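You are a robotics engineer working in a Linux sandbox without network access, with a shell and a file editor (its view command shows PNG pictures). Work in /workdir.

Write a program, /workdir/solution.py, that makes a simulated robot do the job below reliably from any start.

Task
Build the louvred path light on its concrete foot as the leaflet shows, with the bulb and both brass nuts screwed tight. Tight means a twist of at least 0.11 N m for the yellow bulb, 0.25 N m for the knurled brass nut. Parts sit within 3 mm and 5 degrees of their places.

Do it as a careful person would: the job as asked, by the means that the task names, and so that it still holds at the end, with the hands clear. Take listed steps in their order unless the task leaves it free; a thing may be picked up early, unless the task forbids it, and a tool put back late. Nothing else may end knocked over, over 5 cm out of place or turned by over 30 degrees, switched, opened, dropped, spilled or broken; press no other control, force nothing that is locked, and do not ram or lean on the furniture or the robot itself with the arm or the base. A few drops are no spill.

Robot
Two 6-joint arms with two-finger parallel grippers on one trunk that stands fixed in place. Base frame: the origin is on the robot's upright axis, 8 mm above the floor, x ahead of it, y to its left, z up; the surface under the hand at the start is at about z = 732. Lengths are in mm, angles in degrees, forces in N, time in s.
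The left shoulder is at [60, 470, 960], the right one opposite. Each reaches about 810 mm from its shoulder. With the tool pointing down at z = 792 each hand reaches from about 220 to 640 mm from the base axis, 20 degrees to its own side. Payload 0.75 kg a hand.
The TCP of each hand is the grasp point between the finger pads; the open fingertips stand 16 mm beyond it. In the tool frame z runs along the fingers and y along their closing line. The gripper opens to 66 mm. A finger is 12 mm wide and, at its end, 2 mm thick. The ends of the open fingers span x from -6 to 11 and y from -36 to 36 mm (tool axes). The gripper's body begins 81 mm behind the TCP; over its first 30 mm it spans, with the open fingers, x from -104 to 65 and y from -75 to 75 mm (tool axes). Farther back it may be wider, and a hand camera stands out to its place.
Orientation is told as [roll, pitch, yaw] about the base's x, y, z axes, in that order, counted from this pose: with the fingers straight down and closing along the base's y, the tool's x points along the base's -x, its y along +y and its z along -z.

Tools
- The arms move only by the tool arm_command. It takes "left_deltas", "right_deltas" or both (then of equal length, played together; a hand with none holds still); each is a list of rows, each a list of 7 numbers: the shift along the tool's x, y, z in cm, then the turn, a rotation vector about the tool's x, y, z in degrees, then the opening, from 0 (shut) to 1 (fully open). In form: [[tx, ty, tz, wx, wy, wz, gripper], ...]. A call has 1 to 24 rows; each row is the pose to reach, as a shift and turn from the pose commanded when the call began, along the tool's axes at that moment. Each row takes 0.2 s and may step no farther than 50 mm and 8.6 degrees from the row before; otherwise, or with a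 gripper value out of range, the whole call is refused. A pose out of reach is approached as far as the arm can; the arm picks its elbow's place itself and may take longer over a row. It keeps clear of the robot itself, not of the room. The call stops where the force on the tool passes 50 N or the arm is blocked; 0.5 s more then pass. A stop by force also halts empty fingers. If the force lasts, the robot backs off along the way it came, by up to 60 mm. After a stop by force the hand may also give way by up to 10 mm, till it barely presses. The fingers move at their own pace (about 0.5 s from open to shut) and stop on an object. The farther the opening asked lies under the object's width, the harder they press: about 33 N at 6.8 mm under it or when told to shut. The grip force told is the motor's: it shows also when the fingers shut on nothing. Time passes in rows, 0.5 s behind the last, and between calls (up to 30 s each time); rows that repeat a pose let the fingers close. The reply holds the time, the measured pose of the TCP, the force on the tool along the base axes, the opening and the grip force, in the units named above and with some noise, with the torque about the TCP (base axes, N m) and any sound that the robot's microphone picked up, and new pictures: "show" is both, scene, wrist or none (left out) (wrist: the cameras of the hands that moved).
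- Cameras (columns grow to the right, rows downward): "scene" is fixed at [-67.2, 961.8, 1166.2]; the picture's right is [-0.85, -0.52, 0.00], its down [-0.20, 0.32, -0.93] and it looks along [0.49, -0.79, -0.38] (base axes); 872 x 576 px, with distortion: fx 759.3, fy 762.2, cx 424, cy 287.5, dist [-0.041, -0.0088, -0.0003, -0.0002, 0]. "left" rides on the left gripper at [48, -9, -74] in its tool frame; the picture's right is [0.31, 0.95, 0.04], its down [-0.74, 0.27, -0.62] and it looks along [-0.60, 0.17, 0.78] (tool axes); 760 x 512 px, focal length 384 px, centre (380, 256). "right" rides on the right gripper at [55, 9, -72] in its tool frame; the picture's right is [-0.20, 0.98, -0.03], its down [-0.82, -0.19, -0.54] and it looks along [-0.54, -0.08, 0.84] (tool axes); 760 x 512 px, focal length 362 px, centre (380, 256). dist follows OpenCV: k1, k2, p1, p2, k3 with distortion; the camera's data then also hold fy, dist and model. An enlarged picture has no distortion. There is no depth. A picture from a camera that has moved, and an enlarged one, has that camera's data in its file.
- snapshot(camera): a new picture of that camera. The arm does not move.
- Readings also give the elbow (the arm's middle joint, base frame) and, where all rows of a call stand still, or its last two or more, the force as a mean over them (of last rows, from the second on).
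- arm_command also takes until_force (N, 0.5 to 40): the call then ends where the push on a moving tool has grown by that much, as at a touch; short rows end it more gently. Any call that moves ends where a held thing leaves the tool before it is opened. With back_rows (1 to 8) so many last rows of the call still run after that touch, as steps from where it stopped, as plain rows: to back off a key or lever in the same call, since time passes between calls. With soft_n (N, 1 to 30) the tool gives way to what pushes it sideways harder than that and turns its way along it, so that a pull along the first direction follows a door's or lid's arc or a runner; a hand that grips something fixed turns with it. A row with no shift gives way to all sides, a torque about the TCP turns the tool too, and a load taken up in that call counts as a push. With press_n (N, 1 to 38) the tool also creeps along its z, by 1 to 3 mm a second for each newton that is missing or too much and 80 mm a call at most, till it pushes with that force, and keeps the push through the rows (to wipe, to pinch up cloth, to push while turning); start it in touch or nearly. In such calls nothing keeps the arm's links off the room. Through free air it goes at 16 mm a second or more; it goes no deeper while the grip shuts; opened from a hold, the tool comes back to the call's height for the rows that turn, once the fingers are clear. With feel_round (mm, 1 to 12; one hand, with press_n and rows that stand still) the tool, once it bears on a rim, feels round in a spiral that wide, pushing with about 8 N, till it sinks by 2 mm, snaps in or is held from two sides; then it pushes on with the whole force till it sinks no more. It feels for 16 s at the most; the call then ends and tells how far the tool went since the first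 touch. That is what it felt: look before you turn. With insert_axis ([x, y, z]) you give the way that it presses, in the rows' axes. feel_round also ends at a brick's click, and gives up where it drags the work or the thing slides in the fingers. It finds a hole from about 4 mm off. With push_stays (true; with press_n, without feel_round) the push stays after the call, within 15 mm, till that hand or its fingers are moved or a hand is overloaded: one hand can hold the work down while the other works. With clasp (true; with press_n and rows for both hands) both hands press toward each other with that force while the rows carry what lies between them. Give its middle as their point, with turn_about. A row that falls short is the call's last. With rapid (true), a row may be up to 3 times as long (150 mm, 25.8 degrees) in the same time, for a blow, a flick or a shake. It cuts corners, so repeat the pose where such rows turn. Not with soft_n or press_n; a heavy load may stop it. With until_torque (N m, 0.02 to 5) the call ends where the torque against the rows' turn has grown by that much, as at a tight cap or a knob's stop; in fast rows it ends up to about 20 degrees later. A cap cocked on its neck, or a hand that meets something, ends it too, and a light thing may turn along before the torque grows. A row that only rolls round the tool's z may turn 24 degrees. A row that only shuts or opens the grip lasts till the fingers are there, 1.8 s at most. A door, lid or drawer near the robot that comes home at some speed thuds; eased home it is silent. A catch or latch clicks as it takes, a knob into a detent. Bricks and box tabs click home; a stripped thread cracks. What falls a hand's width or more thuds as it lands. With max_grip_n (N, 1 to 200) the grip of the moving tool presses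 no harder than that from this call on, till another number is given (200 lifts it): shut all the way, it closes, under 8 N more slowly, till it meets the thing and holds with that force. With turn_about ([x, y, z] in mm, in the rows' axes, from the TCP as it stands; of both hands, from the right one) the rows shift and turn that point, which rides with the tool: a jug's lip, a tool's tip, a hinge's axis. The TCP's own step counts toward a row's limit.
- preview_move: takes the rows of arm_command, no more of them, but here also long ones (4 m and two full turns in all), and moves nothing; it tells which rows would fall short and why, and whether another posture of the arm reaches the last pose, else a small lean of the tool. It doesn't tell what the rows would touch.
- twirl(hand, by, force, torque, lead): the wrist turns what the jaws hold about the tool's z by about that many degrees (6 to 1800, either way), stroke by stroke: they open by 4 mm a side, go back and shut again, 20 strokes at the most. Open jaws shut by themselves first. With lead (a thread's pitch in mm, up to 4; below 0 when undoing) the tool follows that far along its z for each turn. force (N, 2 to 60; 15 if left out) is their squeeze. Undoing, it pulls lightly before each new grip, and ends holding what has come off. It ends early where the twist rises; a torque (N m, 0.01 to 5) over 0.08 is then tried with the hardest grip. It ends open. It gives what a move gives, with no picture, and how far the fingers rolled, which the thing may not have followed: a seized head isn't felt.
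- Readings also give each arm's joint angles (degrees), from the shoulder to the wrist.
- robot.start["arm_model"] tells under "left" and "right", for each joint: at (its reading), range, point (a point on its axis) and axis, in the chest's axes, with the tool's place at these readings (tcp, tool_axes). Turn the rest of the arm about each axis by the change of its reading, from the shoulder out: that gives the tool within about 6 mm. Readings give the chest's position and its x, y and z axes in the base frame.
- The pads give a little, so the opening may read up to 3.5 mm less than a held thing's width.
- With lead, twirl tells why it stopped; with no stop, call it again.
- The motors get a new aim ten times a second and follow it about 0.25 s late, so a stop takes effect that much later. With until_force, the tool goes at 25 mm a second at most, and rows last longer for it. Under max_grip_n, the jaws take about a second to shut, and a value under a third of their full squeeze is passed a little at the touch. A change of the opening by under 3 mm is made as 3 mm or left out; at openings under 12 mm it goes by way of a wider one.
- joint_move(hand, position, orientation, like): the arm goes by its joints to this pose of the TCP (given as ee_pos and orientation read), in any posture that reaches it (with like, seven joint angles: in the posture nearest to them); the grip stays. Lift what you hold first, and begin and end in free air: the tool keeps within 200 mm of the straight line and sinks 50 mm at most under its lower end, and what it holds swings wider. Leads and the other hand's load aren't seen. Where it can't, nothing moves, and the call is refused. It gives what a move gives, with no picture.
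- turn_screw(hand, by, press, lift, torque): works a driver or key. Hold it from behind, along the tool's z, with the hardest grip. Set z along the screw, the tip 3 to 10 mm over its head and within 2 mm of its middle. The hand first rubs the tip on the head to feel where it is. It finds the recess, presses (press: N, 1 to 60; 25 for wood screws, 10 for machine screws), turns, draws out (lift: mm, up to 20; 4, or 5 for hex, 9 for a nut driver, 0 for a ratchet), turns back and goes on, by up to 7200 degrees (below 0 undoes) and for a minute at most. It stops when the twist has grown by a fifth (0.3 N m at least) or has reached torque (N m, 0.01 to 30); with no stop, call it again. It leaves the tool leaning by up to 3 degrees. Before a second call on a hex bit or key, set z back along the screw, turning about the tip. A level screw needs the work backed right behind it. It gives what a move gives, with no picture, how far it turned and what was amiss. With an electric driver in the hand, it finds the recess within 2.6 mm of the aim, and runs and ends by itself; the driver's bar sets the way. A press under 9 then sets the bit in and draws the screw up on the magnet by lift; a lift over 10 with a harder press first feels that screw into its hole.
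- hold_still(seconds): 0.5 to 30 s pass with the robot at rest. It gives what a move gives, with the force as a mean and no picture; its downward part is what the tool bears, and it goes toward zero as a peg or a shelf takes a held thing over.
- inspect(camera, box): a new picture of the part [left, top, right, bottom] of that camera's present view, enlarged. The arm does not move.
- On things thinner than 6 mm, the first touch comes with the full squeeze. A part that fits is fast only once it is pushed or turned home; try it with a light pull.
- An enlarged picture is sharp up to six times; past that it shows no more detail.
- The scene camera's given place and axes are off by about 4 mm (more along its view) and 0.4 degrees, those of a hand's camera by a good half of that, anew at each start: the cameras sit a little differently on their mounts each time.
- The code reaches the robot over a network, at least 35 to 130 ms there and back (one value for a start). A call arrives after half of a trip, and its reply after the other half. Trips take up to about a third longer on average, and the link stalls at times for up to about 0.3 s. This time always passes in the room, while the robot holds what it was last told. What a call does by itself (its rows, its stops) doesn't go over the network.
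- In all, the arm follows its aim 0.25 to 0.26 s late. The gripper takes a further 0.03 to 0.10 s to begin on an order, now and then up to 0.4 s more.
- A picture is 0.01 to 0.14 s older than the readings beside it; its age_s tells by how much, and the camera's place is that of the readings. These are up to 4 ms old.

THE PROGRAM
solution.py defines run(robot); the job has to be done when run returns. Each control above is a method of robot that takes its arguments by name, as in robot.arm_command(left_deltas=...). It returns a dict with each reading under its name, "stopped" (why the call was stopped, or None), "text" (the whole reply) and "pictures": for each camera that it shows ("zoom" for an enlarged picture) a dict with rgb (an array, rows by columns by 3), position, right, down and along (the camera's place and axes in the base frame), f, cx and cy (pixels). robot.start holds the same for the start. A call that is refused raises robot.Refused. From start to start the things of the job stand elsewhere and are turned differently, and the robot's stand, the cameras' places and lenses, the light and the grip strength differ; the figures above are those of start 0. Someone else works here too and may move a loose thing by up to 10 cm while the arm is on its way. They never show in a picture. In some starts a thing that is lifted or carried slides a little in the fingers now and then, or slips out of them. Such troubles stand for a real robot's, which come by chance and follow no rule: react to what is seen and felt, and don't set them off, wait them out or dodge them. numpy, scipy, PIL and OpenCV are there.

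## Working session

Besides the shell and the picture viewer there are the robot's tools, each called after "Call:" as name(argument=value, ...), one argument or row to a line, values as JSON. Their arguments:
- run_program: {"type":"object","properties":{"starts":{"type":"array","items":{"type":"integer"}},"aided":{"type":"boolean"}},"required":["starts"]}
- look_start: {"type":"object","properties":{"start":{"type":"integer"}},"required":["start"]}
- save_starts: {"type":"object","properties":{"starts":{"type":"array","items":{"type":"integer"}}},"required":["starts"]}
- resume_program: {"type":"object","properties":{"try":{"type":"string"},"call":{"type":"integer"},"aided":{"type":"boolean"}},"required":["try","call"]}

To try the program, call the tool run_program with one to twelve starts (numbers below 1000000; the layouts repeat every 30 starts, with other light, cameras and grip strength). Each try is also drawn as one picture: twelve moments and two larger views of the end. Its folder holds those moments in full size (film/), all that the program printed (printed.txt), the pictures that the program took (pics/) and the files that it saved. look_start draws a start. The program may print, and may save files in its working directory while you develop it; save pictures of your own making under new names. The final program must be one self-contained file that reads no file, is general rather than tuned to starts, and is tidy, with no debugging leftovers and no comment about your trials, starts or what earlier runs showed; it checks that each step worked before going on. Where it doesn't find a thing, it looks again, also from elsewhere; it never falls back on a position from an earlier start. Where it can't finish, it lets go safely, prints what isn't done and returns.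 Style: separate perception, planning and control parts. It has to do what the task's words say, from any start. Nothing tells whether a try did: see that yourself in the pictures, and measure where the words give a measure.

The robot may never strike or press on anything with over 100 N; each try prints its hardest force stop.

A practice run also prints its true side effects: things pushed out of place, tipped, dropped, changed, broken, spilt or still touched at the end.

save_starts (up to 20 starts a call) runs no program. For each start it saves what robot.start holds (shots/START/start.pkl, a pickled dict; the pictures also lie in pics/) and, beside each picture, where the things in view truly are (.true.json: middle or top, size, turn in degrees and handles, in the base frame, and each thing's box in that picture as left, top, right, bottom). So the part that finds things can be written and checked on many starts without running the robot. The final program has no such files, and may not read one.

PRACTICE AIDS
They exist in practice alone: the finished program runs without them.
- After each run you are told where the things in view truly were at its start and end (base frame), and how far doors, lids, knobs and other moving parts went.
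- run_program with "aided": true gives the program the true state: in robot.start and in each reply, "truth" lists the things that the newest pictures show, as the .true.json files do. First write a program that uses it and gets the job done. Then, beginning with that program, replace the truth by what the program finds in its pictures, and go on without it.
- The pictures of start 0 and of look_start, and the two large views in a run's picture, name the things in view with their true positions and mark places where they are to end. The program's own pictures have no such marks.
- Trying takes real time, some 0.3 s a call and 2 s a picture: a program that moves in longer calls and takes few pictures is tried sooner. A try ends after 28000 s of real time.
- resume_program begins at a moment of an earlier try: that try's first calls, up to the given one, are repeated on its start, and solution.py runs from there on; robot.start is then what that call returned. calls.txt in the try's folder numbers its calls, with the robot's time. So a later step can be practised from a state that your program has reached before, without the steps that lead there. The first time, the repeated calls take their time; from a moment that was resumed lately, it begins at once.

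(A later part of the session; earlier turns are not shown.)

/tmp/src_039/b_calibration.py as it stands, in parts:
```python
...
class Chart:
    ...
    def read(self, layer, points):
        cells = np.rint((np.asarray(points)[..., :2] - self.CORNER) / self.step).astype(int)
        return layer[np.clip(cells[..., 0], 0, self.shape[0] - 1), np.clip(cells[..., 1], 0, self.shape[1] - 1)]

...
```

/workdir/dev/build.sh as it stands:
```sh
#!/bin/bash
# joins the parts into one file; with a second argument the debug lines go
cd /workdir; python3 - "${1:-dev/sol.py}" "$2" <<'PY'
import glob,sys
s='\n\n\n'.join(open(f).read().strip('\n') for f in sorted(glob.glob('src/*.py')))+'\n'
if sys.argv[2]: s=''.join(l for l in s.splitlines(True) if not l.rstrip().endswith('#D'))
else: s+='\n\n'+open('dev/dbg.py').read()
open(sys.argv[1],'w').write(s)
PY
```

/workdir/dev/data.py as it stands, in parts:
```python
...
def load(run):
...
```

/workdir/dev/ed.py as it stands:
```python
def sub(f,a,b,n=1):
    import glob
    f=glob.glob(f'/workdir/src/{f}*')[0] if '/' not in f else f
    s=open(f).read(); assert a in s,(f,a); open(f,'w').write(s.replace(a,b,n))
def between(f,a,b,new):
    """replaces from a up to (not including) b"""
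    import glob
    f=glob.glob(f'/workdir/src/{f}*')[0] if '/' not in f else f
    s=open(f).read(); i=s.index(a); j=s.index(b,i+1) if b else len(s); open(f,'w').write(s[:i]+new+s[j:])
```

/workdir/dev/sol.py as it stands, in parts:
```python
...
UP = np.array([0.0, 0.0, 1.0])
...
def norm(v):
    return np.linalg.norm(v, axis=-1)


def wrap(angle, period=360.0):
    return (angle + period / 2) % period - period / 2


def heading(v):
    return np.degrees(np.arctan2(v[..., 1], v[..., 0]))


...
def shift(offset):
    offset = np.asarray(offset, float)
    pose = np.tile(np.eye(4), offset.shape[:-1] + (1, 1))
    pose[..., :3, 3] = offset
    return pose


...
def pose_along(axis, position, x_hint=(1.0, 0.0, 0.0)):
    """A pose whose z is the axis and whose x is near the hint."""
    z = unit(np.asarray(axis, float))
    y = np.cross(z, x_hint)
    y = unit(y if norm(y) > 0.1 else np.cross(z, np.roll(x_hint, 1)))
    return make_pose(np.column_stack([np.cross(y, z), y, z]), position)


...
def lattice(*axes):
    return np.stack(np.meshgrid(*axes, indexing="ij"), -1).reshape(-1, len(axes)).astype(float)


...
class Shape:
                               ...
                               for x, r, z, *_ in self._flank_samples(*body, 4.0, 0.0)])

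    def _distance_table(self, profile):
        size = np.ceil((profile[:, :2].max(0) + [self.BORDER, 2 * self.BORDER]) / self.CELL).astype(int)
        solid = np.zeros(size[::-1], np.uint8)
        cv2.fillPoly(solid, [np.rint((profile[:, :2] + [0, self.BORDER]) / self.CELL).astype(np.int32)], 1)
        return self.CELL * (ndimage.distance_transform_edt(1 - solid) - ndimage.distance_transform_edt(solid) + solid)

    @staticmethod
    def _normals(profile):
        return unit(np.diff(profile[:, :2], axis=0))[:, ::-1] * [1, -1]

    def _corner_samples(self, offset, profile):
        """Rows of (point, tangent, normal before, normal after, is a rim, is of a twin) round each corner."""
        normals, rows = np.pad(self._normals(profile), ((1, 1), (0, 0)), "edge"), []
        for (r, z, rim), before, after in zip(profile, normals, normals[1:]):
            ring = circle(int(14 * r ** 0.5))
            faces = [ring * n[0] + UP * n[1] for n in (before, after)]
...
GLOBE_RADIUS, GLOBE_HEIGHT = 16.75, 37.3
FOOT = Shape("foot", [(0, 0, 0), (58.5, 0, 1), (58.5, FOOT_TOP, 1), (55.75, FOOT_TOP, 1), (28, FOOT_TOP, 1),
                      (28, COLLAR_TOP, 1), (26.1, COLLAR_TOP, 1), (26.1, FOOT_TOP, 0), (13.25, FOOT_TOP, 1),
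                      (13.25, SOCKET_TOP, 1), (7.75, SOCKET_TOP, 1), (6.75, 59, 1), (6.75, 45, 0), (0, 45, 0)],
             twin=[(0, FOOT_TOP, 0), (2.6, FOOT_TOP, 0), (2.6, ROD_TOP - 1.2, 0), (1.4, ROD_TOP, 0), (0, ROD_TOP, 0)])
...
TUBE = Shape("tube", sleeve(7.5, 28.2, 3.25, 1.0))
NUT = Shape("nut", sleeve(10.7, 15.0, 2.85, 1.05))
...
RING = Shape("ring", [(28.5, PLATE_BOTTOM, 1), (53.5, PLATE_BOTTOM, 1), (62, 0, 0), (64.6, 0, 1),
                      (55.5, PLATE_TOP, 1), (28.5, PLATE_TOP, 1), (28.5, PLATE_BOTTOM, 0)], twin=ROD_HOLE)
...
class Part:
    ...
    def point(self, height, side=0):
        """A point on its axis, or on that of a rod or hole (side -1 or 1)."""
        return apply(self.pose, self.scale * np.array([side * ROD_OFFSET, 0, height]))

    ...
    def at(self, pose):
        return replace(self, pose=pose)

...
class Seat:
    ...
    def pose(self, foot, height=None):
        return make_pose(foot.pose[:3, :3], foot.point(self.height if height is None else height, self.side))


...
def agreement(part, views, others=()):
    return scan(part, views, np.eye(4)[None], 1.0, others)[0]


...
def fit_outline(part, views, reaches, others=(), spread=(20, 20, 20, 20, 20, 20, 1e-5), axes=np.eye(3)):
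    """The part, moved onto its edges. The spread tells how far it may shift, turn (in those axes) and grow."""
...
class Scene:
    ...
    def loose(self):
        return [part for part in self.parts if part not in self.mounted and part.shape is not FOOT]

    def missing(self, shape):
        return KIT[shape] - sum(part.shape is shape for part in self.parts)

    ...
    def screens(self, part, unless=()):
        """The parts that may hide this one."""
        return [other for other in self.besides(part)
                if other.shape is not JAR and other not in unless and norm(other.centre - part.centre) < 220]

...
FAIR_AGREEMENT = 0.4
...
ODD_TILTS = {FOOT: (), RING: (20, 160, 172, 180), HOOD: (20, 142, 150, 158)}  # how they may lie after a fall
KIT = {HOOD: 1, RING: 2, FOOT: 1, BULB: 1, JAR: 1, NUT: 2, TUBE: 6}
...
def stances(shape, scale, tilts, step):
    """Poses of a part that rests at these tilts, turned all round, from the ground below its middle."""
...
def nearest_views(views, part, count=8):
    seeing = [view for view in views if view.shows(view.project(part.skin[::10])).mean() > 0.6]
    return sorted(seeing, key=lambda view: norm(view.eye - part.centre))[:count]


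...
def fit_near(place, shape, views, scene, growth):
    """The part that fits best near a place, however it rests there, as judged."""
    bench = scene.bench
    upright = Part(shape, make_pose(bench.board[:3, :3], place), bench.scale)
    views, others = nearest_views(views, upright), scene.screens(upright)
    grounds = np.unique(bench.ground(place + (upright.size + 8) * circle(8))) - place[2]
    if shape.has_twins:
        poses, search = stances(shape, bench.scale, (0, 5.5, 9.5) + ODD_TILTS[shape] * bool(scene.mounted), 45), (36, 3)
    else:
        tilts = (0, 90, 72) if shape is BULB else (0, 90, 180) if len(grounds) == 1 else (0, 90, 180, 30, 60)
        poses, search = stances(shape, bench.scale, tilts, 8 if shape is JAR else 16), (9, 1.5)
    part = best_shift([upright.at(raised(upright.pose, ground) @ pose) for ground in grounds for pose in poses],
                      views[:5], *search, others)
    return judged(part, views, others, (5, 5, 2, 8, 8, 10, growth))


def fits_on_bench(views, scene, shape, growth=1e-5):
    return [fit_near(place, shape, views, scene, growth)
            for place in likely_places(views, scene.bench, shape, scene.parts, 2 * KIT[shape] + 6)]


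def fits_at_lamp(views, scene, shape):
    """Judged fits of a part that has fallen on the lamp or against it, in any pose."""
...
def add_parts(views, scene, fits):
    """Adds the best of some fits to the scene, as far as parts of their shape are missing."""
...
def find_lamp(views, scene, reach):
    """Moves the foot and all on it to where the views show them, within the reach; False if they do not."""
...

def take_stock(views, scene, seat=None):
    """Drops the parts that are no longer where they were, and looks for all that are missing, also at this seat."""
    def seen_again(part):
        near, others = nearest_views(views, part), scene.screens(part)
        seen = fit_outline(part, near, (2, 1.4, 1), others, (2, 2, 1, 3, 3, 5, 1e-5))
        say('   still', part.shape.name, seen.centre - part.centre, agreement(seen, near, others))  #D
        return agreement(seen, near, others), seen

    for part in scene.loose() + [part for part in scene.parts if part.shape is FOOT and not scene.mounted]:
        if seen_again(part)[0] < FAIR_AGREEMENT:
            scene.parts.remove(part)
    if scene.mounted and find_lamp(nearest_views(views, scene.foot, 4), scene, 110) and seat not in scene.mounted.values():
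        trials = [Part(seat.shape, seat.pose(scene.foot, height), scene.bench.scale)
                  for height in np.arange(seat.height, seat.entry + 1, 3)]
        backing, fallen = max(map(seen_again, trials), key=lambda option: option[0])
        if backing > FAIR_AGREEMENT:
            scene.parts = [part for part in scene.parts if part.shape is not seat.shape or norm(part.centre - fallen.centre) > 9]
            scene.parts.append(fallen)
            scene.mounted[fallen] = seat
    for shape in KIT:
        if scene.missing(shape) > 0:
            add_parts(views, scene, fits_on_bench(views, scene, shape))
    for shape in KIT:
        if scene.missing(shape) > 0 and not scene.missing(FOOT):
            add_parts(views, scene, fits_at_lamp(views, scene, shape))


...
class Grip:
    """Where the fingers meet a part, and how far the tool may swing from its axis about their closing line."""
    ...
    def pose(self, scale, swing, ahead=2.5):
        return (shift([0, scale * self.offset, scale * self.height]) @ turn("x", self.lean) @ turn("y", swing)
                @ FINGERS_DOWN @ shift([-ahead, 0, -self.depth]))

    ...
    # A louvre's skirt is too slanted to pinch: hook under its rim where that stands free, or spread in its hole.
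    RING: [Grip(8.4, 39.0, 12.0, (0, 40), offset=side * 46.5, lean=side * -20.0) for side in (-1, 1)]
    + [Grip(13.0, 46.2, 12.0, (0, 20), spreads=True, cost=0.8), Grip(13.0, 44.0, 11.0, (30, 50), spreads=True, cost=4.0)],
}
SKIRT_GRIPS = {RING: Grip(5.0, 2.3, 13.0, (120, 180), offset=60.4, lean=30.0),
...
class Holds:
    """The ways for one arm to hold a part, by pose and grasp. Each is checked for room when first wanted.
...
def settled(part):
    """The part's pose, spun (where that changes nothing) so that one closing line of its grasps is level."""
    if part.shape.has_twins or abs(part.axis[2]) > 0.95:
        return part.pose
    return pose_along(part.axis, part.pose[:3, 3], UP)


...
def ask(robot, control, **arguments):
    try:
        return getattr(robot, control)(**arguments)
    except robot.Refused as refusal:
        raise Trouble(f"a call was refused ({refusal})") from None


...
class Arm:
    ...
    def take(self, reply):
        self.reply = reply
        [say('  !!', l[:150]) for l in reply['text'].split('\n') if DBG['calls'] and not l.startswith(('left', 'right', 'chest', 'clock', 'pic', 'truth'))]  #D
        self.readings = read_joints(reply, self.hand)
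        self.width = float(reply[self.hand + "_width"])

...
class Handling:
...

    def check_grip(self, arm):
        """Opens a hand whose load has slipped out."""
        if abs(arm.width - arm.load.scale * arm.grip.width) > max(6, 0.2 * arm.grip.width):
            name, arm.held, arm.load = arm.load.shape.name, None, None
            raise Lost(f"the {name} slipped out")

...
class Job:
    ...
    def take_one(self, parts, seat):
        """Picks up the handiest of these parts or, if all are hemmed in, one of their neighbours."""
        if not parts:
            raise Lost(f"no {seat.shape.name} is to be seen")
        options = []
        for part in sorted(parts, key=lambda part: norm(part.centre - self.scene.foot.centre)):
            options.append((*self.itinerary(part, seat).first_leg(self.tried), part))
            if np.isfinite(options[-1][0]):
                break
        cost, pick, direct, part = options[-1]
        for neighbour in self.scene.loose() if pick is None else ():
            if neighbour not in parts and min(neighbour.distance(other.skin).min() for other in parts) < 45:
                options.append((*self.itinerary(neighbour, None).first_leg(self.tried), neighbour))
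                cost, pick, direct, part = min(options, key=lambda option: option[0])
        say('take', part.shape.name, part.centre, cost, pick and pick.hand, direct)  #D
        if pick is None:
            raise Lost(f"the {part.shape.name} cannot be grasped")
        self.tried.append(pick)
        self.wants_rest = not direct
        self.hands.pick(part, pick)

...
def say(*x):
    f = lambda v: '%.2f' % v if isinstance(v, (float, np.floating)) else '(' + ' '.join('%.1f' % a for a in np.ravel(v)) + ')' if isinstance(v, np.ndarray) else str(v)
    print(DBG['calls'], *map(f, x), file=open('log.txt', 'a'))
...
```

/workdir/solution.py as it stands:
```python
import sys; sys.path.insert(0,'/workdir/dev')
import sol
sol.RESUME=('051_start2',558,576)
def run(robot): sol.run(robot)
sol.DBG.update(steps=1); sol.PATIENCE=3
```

```bash
cd /workdir && grep -v still runs/052_start2/log.txt | cut -c1-150
```

```text
576   !! stopped in row 1 (left hand): the held thing left the tool; the commanded pose is now the measured one
576   !! stopped in row 1 (left hand): the held thing left the tool; the commanded pose is now the measured one
597   foot (-0.0 -1.0 -0.4) (-0.1 0.1 0.3) 0.58 0.51 0.62 #1 #2
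597 found ring[339. 329. 752.]-1.0:0.71 ring[726. 564. 755.]-1.0:0.22
597 MARK ring t 658.00
597 station (0.0 0.0 0.0) []
602   foot (0.3 -0.1 0.0) (-0.1 -0.2 -0.3) 0.60 0.44 0.64 #3 #4
602 take ring (339.4 329.1 752.1) 5.54 left False
604   look ring (0.3 0.6 -0.3) 0.07 0.77 #5
609   closed in (-0.1 0.7 0.1)
610   grasped w 1.9 33.1 F[2.1, 0.7, 6.6] T[0.24, 0.02, 0.1] 
612   lifted (1.8 1.0 0.5)
613   load ring (0.6 0.8 -1.4) (0.2 -1.5 -0.5) 0.72 #6
620   closed in (0.3 -0.1 0.6)
643   foot (-0.4 0.4 -0.2) (0.3 0.2 0.3) 0.59 0.51 0.62 #7 #8
643 found ring[389. 374. 756.]1.0:0.69 ring[ 588. -156.  753.]1.0:0.22
643 station (0.0 0.0 0.0) []
648   foot (0.5 -0.3 -0.2) (-0.2 -0.2 -0.3) 0.59 0.46 0.63 #9 #10
648 take ring (388.6 373.9 756.4) 0.59 left True
650   look ring (0.4 -0.1 0.0) 0.24 0.82 #11
655   closed in (1.4 -0.4 -0.4)
656   grasped w 38.8 32.4 F[-3.0, 1.4, 4.6] T[0.01, -0.1, 0.06] 
658   lifted (0.6 1.2 0.5)
659   load ring (1.4 0.1 -1.1) (-0.7 0.1 1.1) 0.80 #12
662   load ring (-0.1 0.0 0.0) (0.0 -0.0 0.2) 0.79 #13
663    at 136.00 (0.7 1.1 0.4) 3.40
664    at 131.00 (0.5 -0.1 0.3) 2.80
665   load ring (-0.0 0.0 -0.0) (-0.0 -0.0 0.0) 0.81 #14
666    at 127.00 (0.0 -0.5 0.2) 3.50
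667    at 124.00 (0.3 -0.4 0.5) 4.30
668    at 121.00 (0.2 -0.4 0.6) 3.20
669    at 117.00 (-0.4 -0.2 0.2) 3.30
669   reached 116.78 118.00
674   seat ring (-0.1 0.2 0.9) 0.42 0.67 #15
```

```bash
cd /workdir && cat src/a_geometry.py; sed -n '1,8p;/^class Chart/,$p' src/b_calibration.py; dev/build.sh dev/final.py final; awk 'length>120{print FILENAME": "FNR": "$0}' src/*.py | grep -v '#D$'; python3 -m pyflakes dev/final.py 2>&1 | head
```

```text
"""Builds the louvred path light with two soft-jointed arms.

Parts of this file: geometry and kinematics, perception, planning, control, the job.
Lengths are in mm and angles in degrees; a pose is a 4 x 4 matrix in the base frame.
"""
import itertools
from collections import namedtuple
from dataclasses import dataclass, field, replace
from functools import cached_property

import cv2
import numpy as np
from scipy import ndimage
from scipy.spatial import ConvexHull, cKDTree
from scipy.spatial.transform import Rotation

# =====================================================================================
# Geometry and kinematics
# =====================================================================================

HANDS = ("left", "right")
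UP = np.array([0.0, 0.0, 1.0])


def unit(v):
    return v / np.maximum(np.linalg.norm(v, axis=-1, keepdims=True), 1e-12)


def norm(v):
    return np.linalg.norm(v, axis=-1)


def wrap(angle, period=360.0):
    return (angle + period / 2) % period - period / 2


def heading(v):
    return np.degrees(np.arctan2(v[..., 1], v[..., 0]))


def angle_between(a, b):
    return np.degrees(np.arccos(np.clip((unit(a) * unit(b)).sum(-1), -1, 1)))


def turn(axis, angle):
    """Pose(s) turned about the axis "x", "y" or "z"."""
    a = np.radians(np.asarray(angle, float))
    i, j = {"x": (1, 2), "y": (2, 0), "z": (0, 1)}[axis]
    pose = np.tile(np.eye(4), a.shape + (1, 1))
    pose[..., i, i] = pose[..., j, j] = np.cos(a)
    pose[..., j, i] = np.sin(a)
    pose[..., i, j] = -np.sin(a)
    return pose


def shift(offset):
    offset = np.asarray(offset, float)
    pose = np.tile(np.eye(4), offset.shape[:-1] + (1, 1))
    pose[..., :3, 3] = offset
    return pose


def make_pose(rotation, position):
    pose = shift(position)
    pose[..., :3, :3] = rotation
    return pose


def twist(step):
    """Pose from a shift and a rotation vector."""
    return make_pose(Rotation.from_rotvec(step[3:], degrees=True).as_matrix(), step[:3])


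def rotation_vector(pose):
    return Rotation.from_matrix(pose[..., :3, :3]).as_rotvec(degrees=True)


def inverse(pose):
    return np.linalg.inv(pose)


def apply(pose, points):
    return np.asarray(points, float) @ pose[:3, :3].T + pose[:3, 3]


def raised(pose, height):
    return shift(UP * height) @ pose


def blend(a, b, t):
    """The pose at fraction t of the straight way from a to b."""
    partial = Rotation.from_rotvec(t * rotation_vector(inverse(a) @ b), degrees=True).as_matrix()
    return make_pose(a[:3, :3] @ partial, (1 - t) * a[:3, 3] + t * b[:3, 3])


def pose_along(axis, position, x_hint=(1.0, 0.0, 0.0)):
    """A pose whose z is the axis and whose x is near the hint."""
    z = unit(np.asarray(axis, float))
    y = np.cross(z, x_hint)
    y = unit(y if norm(y) > 0.1 else np.cross(z, np.roll(x_hint, 1)))
    return make_pose(np.column_stack([np.cross(y, z), y, z]), position)


def nearest_rotation(matrix):
    u, _, vt = np.linalg.svd(matrix)
    return u @ vt


def circle(count):
    a = (np.arange(count) + 0.5) * 2 * np.pi / count
    return np.column_stack([np.cos(a), np.sin(a), np.zeros(count)])


def sphere(count):
    """Directions spread evenly all round."""
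    z, a = np.linspace(1, -1, count), np.arange(count) * np.pi * (3 - np.sqrt(5))
    return np.column_stack([np.sqrt(1 - z ** 2) * np.cos(a), np.sqrt(1 - z ** 2) * np.sin(a), z])


def lattice(*axes):
    return np.stack(np.meshgrid(*axes, indexing="ij"), -1).reshape(-1, len(axes)).astype(float)


SHOULDER = {"left": np.array([60.0, 470.0, 960.0]), "right": np.array([60.0, -470.0, 960.0])}
JOINT_SIGN = {"left": np.array([-1.0, 1, 1, -1, 1, -1]), "right": np.ones(6)}
UPPER_ARM = np.array([59.55, 0.0, 300.0])
FOREARM = 300.0
WRIST_TO_TCP = 199.9
FINGERS_DOWN = turn("y", 180)


def link_poses(hand, joints):
    """Poses of the shoulder, elbow, wrist and tool for joint angles of shape (..., 6)."""
    a = np.moveaxis(np.asarray(joints, float) * JOINT_SIGN[hand], -1, 0)
    shoulder = shift(SHOULDER[hand]) @ turn("z", a[0]) @ turn("y", a[1])
    elbow = shoulder @ shift(UPPER_ARM) @ turn("y", a[2] - 90)
    wrist = elbow @ shift([FOREARM, 0, 0]) @ turn("x", a[3]) @ turn("y", a[4])
    tool = wrist @ turn("x", a[5]) @ shift([WRIST_TO_TCP, 0, 0]) @ turn("y", 90)
    return shoulder, elbow, wrist, tool


def forward(hand, joints):
    return link_poses(hand, joints)[3]


def solve_joints(hand, tool):
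    """Elbow-up joint angles for tool pose(s); NaN where the wrist is out of reach."""
    w = tool[..., :3, 3] - WRIST_TO_TCP * tool[..., :3, 2] - SHOULDER[hand]
    upper, span = norm(UPPER_ARM), norm(w)
    crank = np.degrees(np.arctan2(UPPER_ARM[0], UPPER_ARM[2]))

    def corner(a, b, opposite):
        return np.degrees(np.arccos(np.clip((a * a + b * b - opposite ** 2) / (2 * a * b), -1, 1)))

    waist = heading(w)
    lift = np.degrees(np.arctan2(norm(w[..., :2]), w[..., 2])) - corner(upper, span, FOREARM) - crank
    bend = 180 - corner(upper, FOREARM, span) + crank
    m = turn("y", 90 - lift - bend) @ turn("z", -waist) @ tool @ turn("y", -90)
    wrist = np.degrees([np.arctan2(m[..., 1, 0], -m[..., 2, 0]), np.arccos(np.clip(m[..., 0, 0], -1, 1)),
                        np.arctan2(m[..., 0, 1], m[..., 0, 2])])
    joints = np.stack([waist, lift, bend, *wrist], -1) * JOINT_SIGN[hand]
    return np.where((span < upper + FOREARM)[..., None], joints, np.nan)


def gravity_torques(hand, joints):
    """Rough torque (N m) that the arm's own weight puts on each joint."""
    shoulder, elbow, wrist, tool = link_poses(hand, joints)
    masses = [(0.8, apply(shoulder, 0.68 * UPPER_ARM)), (0.75, apply(elbow, [186, 0, 0])),
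              (0.9, apply(tool, [-12, 0, -115]))]
    hinges = [(shoulder, 1, 0), (elbow, 1, 1), (elbow, 0, 2), (wrist, 1, 2), (tool, 2, 2)]
    torques = [0.0]
    for link, axis, first in hinges:
        moment = sum(mass * (centre - link[:3, 3]) for mass, centre in masses[first:])
        torques.append(9.81e-3 * (moment[0] * link[1, axis] - moment[1] * link[0, axis]))
    return np.array(torques) * JOINT_SIGN[hand]


def push_torques(hand, joints, force):
    """The torque (N m) that each joint needs for the TCP to push with a force."""
    places = forward(hand, joints + np.vstack([np.zeros(6), 0.01 * np.eye(6)]))[:, :3, 3] / 1000
    return (places[1:] - places[0]) @ force / np.radians(0.01)


def read_joints(reply, hand):
    """Joint readings, made finer with the readings of the tool and the elbow."""
    coarse = np.array(reply[hand + "_joint angles"], float)[[0, 1, 3, 4, 5, 6]]
    sway = np.array(reply["chest position"], float) - [0, 0, 960]
    rotation = Rotation.from_euler("xyz", reply[hand + "_orientation"], degrees=True).as_matrix()
    trials = coarse + np.vstack([np.zeros(6), 0.01 * np.eye(6)])
    _, elbow, _, tool = link_poses(hand, trials)
    errors = np.hstack([trials - coarse,
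                        0.7 * (tool[:, :3, 3] + sway - reply[hand + "_ee_pos"]),
                        0.1 * (elbow[:, :3, 3] + sway - reply[hand + "_elbow"]),
                        rotation_vector((tool @ FINGERS_DOWN)[:, :3, :3] @ rotation.T)])
    return coarse - np.linalg.lstsq((errors[1:] - errors[0]).T / 0.01, errors[0], rcond=None)[0]


class ArmModel:
    """Relates an arm's readings to where its tool and camera truly are.

    The errors are: six joint offsets, the give of four joints under gravity (per N m), the camera's
    shift and turn on its bracket, the shoulder's shift and turn, and the focal length's relative error.
    """

    SPREAD = np.array([2.0] * 3 + [4.0] * 3 + [0.04, 0.06, 0.4, 0.4] + [0.25] * 3 + [0.2] * 3
                      + [6.0] * 3 + [0.6, 0.6, 0.01] + [0.003])

    def __init__(self, hand, bracket):
        self.hand = hand
        self.bracket = bracket
        self.errors = np.zeros(len(self.SPREAD))
        self.expected = np.zeros(len(self.SPREAD))

    def joint_error(self, joints, errors=None):
        e = self.errors if errors is None else errors
        return e[:6] + np.r_[0, e[6:10], 0] * gravity_torques(self.hand, joints)

    def true_joints(self, readings):
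        return readings + self.joint_error(readings)

    def readings_for(self, joints):
        return joints - self.joint_error(joints - self.errors[:6])

    def mount(self, errors=None):
        """The camera's pose in the tool frame."""
        return self.bracket @ twist((self.errors if errors is None else errors)[10:16])

    def stand(self, errors=None):
        shoulder = shift(SHOULDER[self.hand])
        return shoulder @ twist((self.errors if errors is None else errors)[16:22]) @ inverse(shoulder)

    def camera(self, readings, errors=None):
        joints = readings + self.joint_error(readings, errors)
        return self.stand(errors) @ forward(self.hand, joints) @ self.mount(errors)

    def tool(self, joints):
        return self.stand() @ forward(self.hand, joints)

    def solve(self, tool):
        return solve_joints(self.hand, inverse(self.stand()) @ tool)
# =====================================================================================
# Perception: pictures and self-calibration
# =====================================================================================


def told_camera(picture):
    axes = np.column_stack([picture["right"], picture["down"], picture["along"]]).astype(float)
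    return make_pose(nearest_rotation(axes), picture["position"])
class Chart:
    """A level grid over the table; its rows run along the base's x."""

    CORNER = np.array([170.0, -440.0])
    EXTENT = np.array([624, 1152])

    def __init__(self, step):
        self.step = step
        self.shape = tuple(int(n) for n in self.EXTENT // step)

    def points(self, height):
        cells = np.moveaxis(np.indices(self.shape), 0, -1)
        return np.dstack([self.place(cells), np.broadcast_to(height, self.shape)])

    def place(self, cells):
        return self.CORNER + self.step * np.asarray(cells)

    def warp(self, view, image, height):
        """An image of the view as it falls on the chart at that height; zero where it is not seen."""
        lens = np.array([[view.focal, 0, view.centre[0]], [0, view.focal, view.centre[1]], [0, 0, 1]])
        sheet = np.column_stack([[0, self.step, 0], [self.step, 0, 0], np.r_[self.CORNER, height] - view.eye])
        homography = lens @ view.pose[:3, :3].T @ sheet
        flat = cv2.warpPerspective(image, homography, self.shape[::-1],
                                   flags=cv2.INTER_LINEAR | cv2.WARP_INVERSE_MAP)
        rows, cols = np.ogrid[:self.shape[0], :self.shape[1]]
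        across = (sheet[0, 1] * rows + sheet[0, 2]) ** 2 + (sheet[1, 0] * cols + sheet[1, 2]) ** 2
        depth = homography[2, 0] * cols + homography[2, 1] * rows + homography[2, 2]
        flat[(depth < 1) | (across > (1.6 * sheet[2, 2]) ** 2)] = 0
        return flat


def blur(image, sigma):
    return cv2.GaussianBlur(image, (0, 0), sigma)


def grain_layers(views, chart, height):
    """Each view's fine light and dark pattern on the chart; zero where it is not seen."""
    layers = []
    for view in views:
        light = np.log(cv2.cvtColor(view.rgb, cv2.COLOR_RGB2GRAY).astype(np.float32) + 10) * view.clear
        flat = chart.warp(view, light, height)
        whole = cv2.erode((flat > 1).astype(np.uint8), None, iterations=int(8 / chart.step))
        layers.append((blur(flat, 1.2 / chart.step) - blur(flat, 3.0 / chart.step)) * whole)
    return np.array(layers)


def rough_board_height(views):
    """The height at which the views agree best about the wood's grain."""
    def likeness(height):
        layers = np.clip(grain_layers(views, Chart(2), height), -0.02, 0.02)
        return (layers.sum(0) ** 2).sum() / (layers ** 2).sum()
    return max(np.arange(724.0, 786.0, 3.0), key=likeness)


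def board_bundle(views, height, cell=24):
    """Sightings of patches of the board's surface, each weighted by what its pattern can tell."""
    chart = Chart(1)
    layers = grain_layers(views, chart, height)
    mean = layers.sum(0) / np.maximum((layers != 0).sum(0), 1)
    for _ in range(2):
        total, trust = sum(np.array([layer, layer != 0]) / (blur((layer - mean) ** 2, 4) + 2e-5) for layer in layers)
        mean = total / np.maximum(trust, 1)

    def patches(image):
        return image.reshape(-1, cell, chart.shape[1] // cell, cell).swapaxes(1, 2).reshape(-1, cell * cell)

    pattern = patches(mean)
    slopes = np.stack([patches(g) for g in np.gradient(mean)], 1).astype(float)
    structure = slopes @ slopes.transpose(0, 2, 1) + 1e-9 * np.eye(2)
    strength, directions = np.linalg.eigh(structure)
    points = chart.points(height)[::cell, ::cell].reshape(-1, 3) + np.r_[cell - 1, cell - 1, 0] / 2
    tracks, weights = [], []
    for i, (view, layer) in enumerate(zip(views, layers)):
        seen = patches(layer)
        rows = np.flatnonzero(((seen != 0).mean(1) > 0.98) & ((unit(seen) * unit(pattern)).sum(1) > 0.8))
        rest = unit(seen[rows]) * norm(pattern[rows])[:, None] - pattern[rows]
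        offset = -np.linalg.solve(structure[rows], slopes[rows] @ rest[..., None])[..., 0]
        spread = np.sqrt(60 * rest.var(1)[:, None] / strength[rows] + 0.15 ** 2)
        found = points[rows] + np.pad(offset, ((0, 0), (0, 1)))
        tracks.append(np.column_stack([np.full(len(rows), i), rows, view.project(found)]))
        weights.append(directions[rows].transpose(0, 2, 1) / spread[..., None]
                       @ np.linalg.inv(view.slope(found)[..., :2]))
    return Bundle(np.vstack(tracks), np.vstack(weights), points, level=True)


def locate_camera(model, views):
    """Finds how a camera sits on its bracket from where it sees the fingers' straight edges."""
    prior = np.array([2, 2, 4, 0.1, 0.1, 0.2]) ** -2.0
    for reach in (7, 7, 5, 3, 2, 1, 0.6):
        lhs, rhs = np.diag(prior), -prior * model.errors[10:16]
        for view, side, edge in itertools.product(views, (-1, 1), FINGER_EDGES):
            ends = apply(view.tool, (edge + [0, view.opening / 2, 0]) * [1, side, 1])
            points = np.linspace(*ends, 20)
            across = unit(np.cross(ends[1] - ends[0], points - view.eye))
            offset, clarity, _ = find_edges(view, points, across, reach)
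            slopes = -np.hstack([m @ view.pose[:3, :3] for m in (across, np.radians(np.cross(points - view.eye, across)))])
            inside = (np.abs(view.project(points) - view.centre) < view.centre - 10).all(1)
            weighted = slopes.T * clarity * inside / (reach ** 2 + 9 * offset ** 2)
            lhs, rhs = lhs + weighted @ slopes, rhs + weighted @ offset
        model.errors[10:16] += np.linalg.solve(lhs, rhs)
        for view in views:
            view.refresh()
    model.expected = model.errors.copy()
    for view in views:
        view.mask_fingers()


def calibrate(models, views):
    """Finds the arms' errors from the survey; returns the board's height and points of the room."""
    for model in models.values():
        locate_camera(model, [view for view in views if view.model is model])
    features = [find_features(view) for view in views]
    for slack, scales in ((0.2, np.geomspace(90, 4, 14)), (0.03, np.geomspace(12, 2, 6)), (0.006, (3, 2, 2))):
        tracks, points = triangulate(views, link_tracks(views, features, slack), slack)
        room = Bundle(tracks, np.tile(1.5 * np.eye(2), (len(tracks), 1, 1)), points)
        for scale in scales:
            adjust_bundles(models, views, [room], scale)
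    height = rough_board_height(views)
    for scale in (6, 4, 3, 2, 2, 2):
        board = board_bundle(views, height)
        for _ in range(2):
            miss = adjust_bundles(models, views, [room, board], scale)
        height = board.points[0, 2]
    return height, room.points[np.bincount(room.tracks[:, 1].astype(int), miss < 1.5) >= 3]
src/b_calibration.py: 288:             slopes = -np.hstack([m @ view.pose[:3, :3] for m in (across, np.radians(np.cross(points - view.eye, across)))])
src/c_outline.py: 65:     agreement = (clarity * np.exp(-0.5 * offset ** 2 / (slack ** 2 + (0.5 * pixel) ** 2)))[telltales | (not telltales_only)]
src/c_outline.py: 124:     return bulb.at(pose_along(axis, bulb.point(GLOBE_HEIGHT), bulb.pose[:3, 0]) @ shift(-UP * bulb.scale * GLOBE_HEIGHT))
src/d_finding.py: 103:         rim = np.vstack([lattice(np.linspace(-1, 1, 100), [-1, 1], [0]), lattice([-1, 1], np.linspace(-1, 1, 220), [0])])
src/d_finding.py: 166: CUES = {HOOD: darkness, RING: darkness, FOOT: paleness, BULB: yellowness, JAR: edginess, NUT: yellowness, TUBE: whiteness}
src/d_finding.py: 332:     if scene.mounted and find_lamp(nearest_views(views, scene.foot, 4), scene, 110) and seat not in scene.mounted.values():
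src/d_finding.py: 337:             scene.parts = [part for part in scene.parts if part.shape is not seat.shape or norm(part.centre - fallen.centre) > 9]
src/f_grasps.py: 45:     + [Grip(13.0, 46.2, 12.0, (0, 20), spreads=True, cost=0.8), Grip(13.0, 44.0, 11.0, (30, 50), spreads=True, cost=4.0)],
src/f_grasps.py: 255:         picks = {hand: Holds(space, self.part, self.grasps, [settled(self.part)]) for hand, space in self.spaces.items()}
src/g_control.py: 69:         self.take(ask(self.robot, "joint_move", hand=self.hand, position=pose[:3, 3].tolist(), orientation=angles.tolist()))
python3.13: No module named pyflakes
```

```bash
cd /workdir && python3 - <<'E'
import json,glob,numpy as np
for s in range(20):
    T={}
    for f in glob.glob(f'shots/{s}/pics/*.true.json'):
        j=json.load(open(f)); j=j if isinstance(j,list) else j.get('things',j)
        for t in j:
            c=t.get('centre') or t.get('top') or t.get('middle')
            T[(t['name'],str(c))]=(t,c)
    b=[(c,t.get('yaw')) for (n,_),(t,c) in T.items() if 'board' in n]
    P=np.array([c for (n,_),(t,c) in T.items() if any(k in n for k in ('tube','knurled','louvre','hood','jar','yellow bulb'))])
    print(s,b,P.min(0),P.max(0))
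E
```

```text
0 [([455.0, 213.0, 744.0], -82.0)] [ 298. -131.  747.] [613. 567. 787.]
1 [([500.0, 203.0, 749.0], -82.0)] [ 346. -149.  756.] [658. 486. 793.]
2 [([509.0, 75.0, 751.0], -96.0)] [ 347. -291.  746.] [645. 358. 794.]
3 [([469.0, 19.0, 755.0], -100.0)] [ 255. -324.  751.] [666. 366. 798.]
4 [([402.0, 200.0, 745.0], -77.0)] [ 235. -159.  740.] [622. 489. 789.]
5 [([492.0, 174.0, 751.0], -81.0)] [ 336. -135.  746.] [657. 495. 796.]
6 [([406.0, 210.0, 761.0], -79.0)] [ 262. -164.  756.] [546. 498. 805.]
7 [([522.0, 149.0, 744.0], -81.0)] [ 349. -125.  739.] [643. 437. 789.]
8 [([427.0, 89.0, 746.0], -87.0)] [ 295. -271.  742.] [580. 385. 790.]
9 [([417.0, 233.0, 745.0], -82.0)] [ 261. -136.  740.] [560. 444. 788.]
10 [([470.0, 200.0, 744.0], -88.0)] [ 312. -139.  747.] [603. 533. 787.]
11 [([431.0, 220.0, 743.0], -85.0)] [ 285. -143.  745.] [571. 499. 788.]
12 [([436.0, 181.0, 751.0], -88.0)] [270. -97. 753.] [547. 466. 793.]
13 [([435.0, 203.0, 750.0], -88.0)] [ 293. -161.  745.] [684. 471. 772.]
14 [([448.0, 121.0, 755.0], -98.0)] [ 271. -212.  758.] [611. 368. 798.]
15 [] [ 234. -338.  761.] [586. 274. 797.]
16 [([517.0, 179.0, 758.0], -81.0)] [ 384. -176.  754.] [662. 445. 801.]
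17 [([445.0, 241.0, 744.0], -81.0)] [ 275. -101.  740.] [592. 513. 787.]
18 [([461.0, 42.0, 744.0], -86.0)] [ 309. -268.  747.] [607. 294. 788.]
19 [([495.0, 219.0, 761.0], -75.0)] [ 315. -145.  756.] [631. 555. 804.]
```

```bash
cd /workdir/dev && cat > e1.py <<'E'
from ed import *
sub('b','[170.0, -440.0]','[170.0, -488.0]'); sub('b','[624, 1152]','[624, 1200]')
sub('b','''            slopes = -np.hstack([m @ view.pose[:3, :3] for m in (across, np.radians(np.cross(points - view.eye, across)))])
''','''            levers = np.radians(np.cross(points - view.eye, across))
            slopes = -np.hstack([across @ view.pose[:3, :3], levers @ view.pose[:3, :3]])
''')
sub('c','''    agreement = (clarity * np.exp(-0.5 * offset ** 2 / (slack ** 2 + (0.5 * pixel) ** 2)))[telltales | (not telltales_only)]
    return agreement.sum() / (len(agreement) + 10)
''','''    counted = telltales | (not telltales_only)
    closeness = np.exp(-0.5 * offset ** 2 / (slack ** 2 + (0.5 * pixel) ** 2))
    return (clarity * closeness)[counted].sum() / (counted.sum() + 10)
''')
sub('c','''    return bulb.at(pose_along(axis, bulb.point(GLOBE_HEIGHT), bulb.pose[:3, 0]) @ shift(-UP * bulb.scale * GLOBE_HEIGHT))
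''','''    globe = pose_along(axis, bulb.point(GLOBE_HEIGHT), bulb.pose[:3, 0])
    return bulb.at(globe @ shift(-UP * bulb.scale * GLOBE_HEIGHT))
''')
sub('d','''        rim = np.vstack([lattice(np.linspace(-1, 1, 100), [-1, 1], [0]), lattice([-1, 1], np.linspace(-1, 1, 220), [0])])
''','''        rim = np.vstack([lattice(np.linspace(-1, 1, 100), [-1, 1], [0]),
                         lattice([-1, 1], np.linspace(-1, 1, 220), [0])])
''')
sub('d','''JAR: edginess, NUT: yellowness, TUBE: whiteness}''','''JAR: edginess, NUT: yellowness,
        TUBE: whiteness}''')
between('d','def take_stock(',None,'''def seen_again(part, views, scene):
    """How well the views bear out a part at its place, and the fitted part."""
    near, others = nearest_views(views, part), scene.screens(part)
    seen = fit_outline(part, near, (2, 1.4, 1), others, (2, 2, 1, 3, 3, 5, 1e-5))
    return agreement(seen, near, others), seen


def look_along_guide(views, scene, seat):
    """Counts a part as mounted that has dropped onto the guide of this seat."""
    trials = [Part(seat.shape, seat.pose(scene.foot, height), scene.bench.scale)
              for height in np.arange(seat.height, seat.entry + 1, 3)]
    backing, fallen = max((seen_again(trial, views, scene) for trial in trials), key=lambda option: option[0])
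    say('   on guide', backing)  #D
    if backing > FAIR_AGREEMENT:
        scene.parts = [part for part in scene.parts
                       if part.shape is not seat.shape or norm(part.centre - fallen.centre) > 9] + [fallen]
        scene.mounted[fallen] = seat


def take_stock(views, scene, seat=None):
    """Drops the parts that are no longer where they were, and looks for all that are missing, also at this seat."""
    for part in scene.loose() + [part for part in scene.parts if part.shape is FOOT and not scene.mounted]:
        if seen_again(part, views, scene)[0] < FAIR_AGREEMENT:
            say('   gone', part.shape.name, part.centre, seen_again(part, views, scene)[0])  #D
            scene.parts.remove(part)
    lamp_found = scene.mounted and find_lamp(nearest_views(views, scene.foot, 4), scene, 110)
    if lamp_found and seat not in scene.mounted.values():
        look_along_guide(views, scene, seat)
    for shape in KIT:
        if scene.missing(shape) > 0:
            add_parts(views, scene, fits_on_bench(views, scene, shape))
    for shape in KIT:
        if scene.missing(shape) > 0 and not scene.missing(FOOT):
            add_parts(views, scene, fits_at_lamp(views, scene, shape))
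''')
sub('d','''        poses, search = stances(shape, bench.scale, (0, 5.5, 9.5) + ODD_TILTS[shape] * bool(scene.mounted), 45), (36, 3)
''','''        tilts = (0, 5.5, 9.5) + (ODD_TILTS[shape] if scene.mounted else ())
        poses, search = stances(shape, bench.scale, tilts, 45), (36, 3)
''')
sub('f','''    RING: [Grip(8.4, 39.0, 12.0, (0, 40), offset=side * 46.5, lean=side * -20.0) for side in (-1, 1)]
    + [Grip(13.0, 46.2, 12.0, (0, 20), spreads=True, cost=0.8), Grip(13.0, 44.0, 11.0, (30, 50), spreads=True, cost=4.0)],
''','''    RING: [Grip(8.4, 39.0, 12.0, (0, 40), offset=-46.5, lean=20.0),
           Grip(8.4, 39.0, 12.0, (0, 40), offset=46.5, lean=-20.0),
           Grip(13.0, 46.2, 12.0, (0, 20), spreads=True, cost=0.8),
           Grip(13.0, 44.0, 11.0, (30, 50), spreads=True, cost=4.0)],
''')
sub('f','''        picks = {hand: Holds(space, self.part, self.grasps, [settled(self.part)]) for hand, space in self.spaces.items()}
''','''        poses = [settled(self.part)]
        picks = {hand: Holds(space, self.part, self.grasps, poses) for hand, space in self.spaces.items()}
''')
sub('g','''        self.take(ask(self.robot, "joint_move", hand=self.hand, position=pose[:3, 3].tolist(), orientation=angles.tolist()))
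''','''        self.take(ask(self.robot, "joint_move", hand=self.hand, position=pose[:3, 3].tolist(),
                      orientation=angles.tolist()))
''')
E
python3 e1.py; cd ..; dev/build.sh dev/final.py final; cat > dev/lint.py <<'E'
import ast,re,collections
s=open('/workdir/dev/final.py').read(); t=ast.parse(s)
words=collections.Counter(re.findall(r'\w+',s))
for n in ast.walk(t):
    if isinstance(n,(ast.FunctionDef,ast.ClassDef)) and words[n.name]<2: print('unused',n.name)
    if isinstance(n,ast.Name) and isinstance(n.ctx,ast.Store) and words[n.id]<2: print('unused',n.id)
    if isinstance(n,ast.Attribute) and isinstance(n.ctx,ast.Store) and words[n.attr]<2: print('unused attr',n.attr)
    if isinstance(n,ast.FunctionDef):
        used={x.id for x in ast.walk(n) if isinstance(x,ast.Name) and isinstance(x.ctx,ast.Load)}
        for a in [a.arg for a in n.args.args]+[x.id for x in ast.walk(n) if isinstance(x,ast.Name) and isinstance(x.ctx,ast.Store)]:
            if a not in used and a!='_': print('unused in',n.name,a)
for i,l in enumerate(s.split('\n')):
    if len(l)>120: print('long',i,l[:60])
print(len(s.split('\n')),'lines')
E
python3 dev/lint.py
```

```text
unused wrap
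unused in edginess red
unused in edginess blue
unused in cue_volume layer
unused in cue_volume layer
unused in check_grip self
unused in take_one cost
unused in take_one cost
2555 lines
```

```bash
cd /workdir/dev && cat > e1.py <<'E'
from ed import *
between('a_g','def wrap(','def heading(','')
sub('h','''    def check_grip(self, arm):''','''    @staticmethod
    def check_grip(arm):''')
sub('i','''        cost, pick, direct, part = options[-1]''','''        _, pick, direct, part = options[-1]''')
sub('i','''                cost, pick, direct, part = min(''','''                _, pick, direct, part = min(''')
sub('i','''part.centre, cost, pick''','''part.centre, _, pick''')
E
python3 e1.py; cd ..; dev/use; cat solution.py
```

```text
import sys; sys.path.insert(0,'/workdir/dev')
import sol
def run(robot): sol.run(robot)
```

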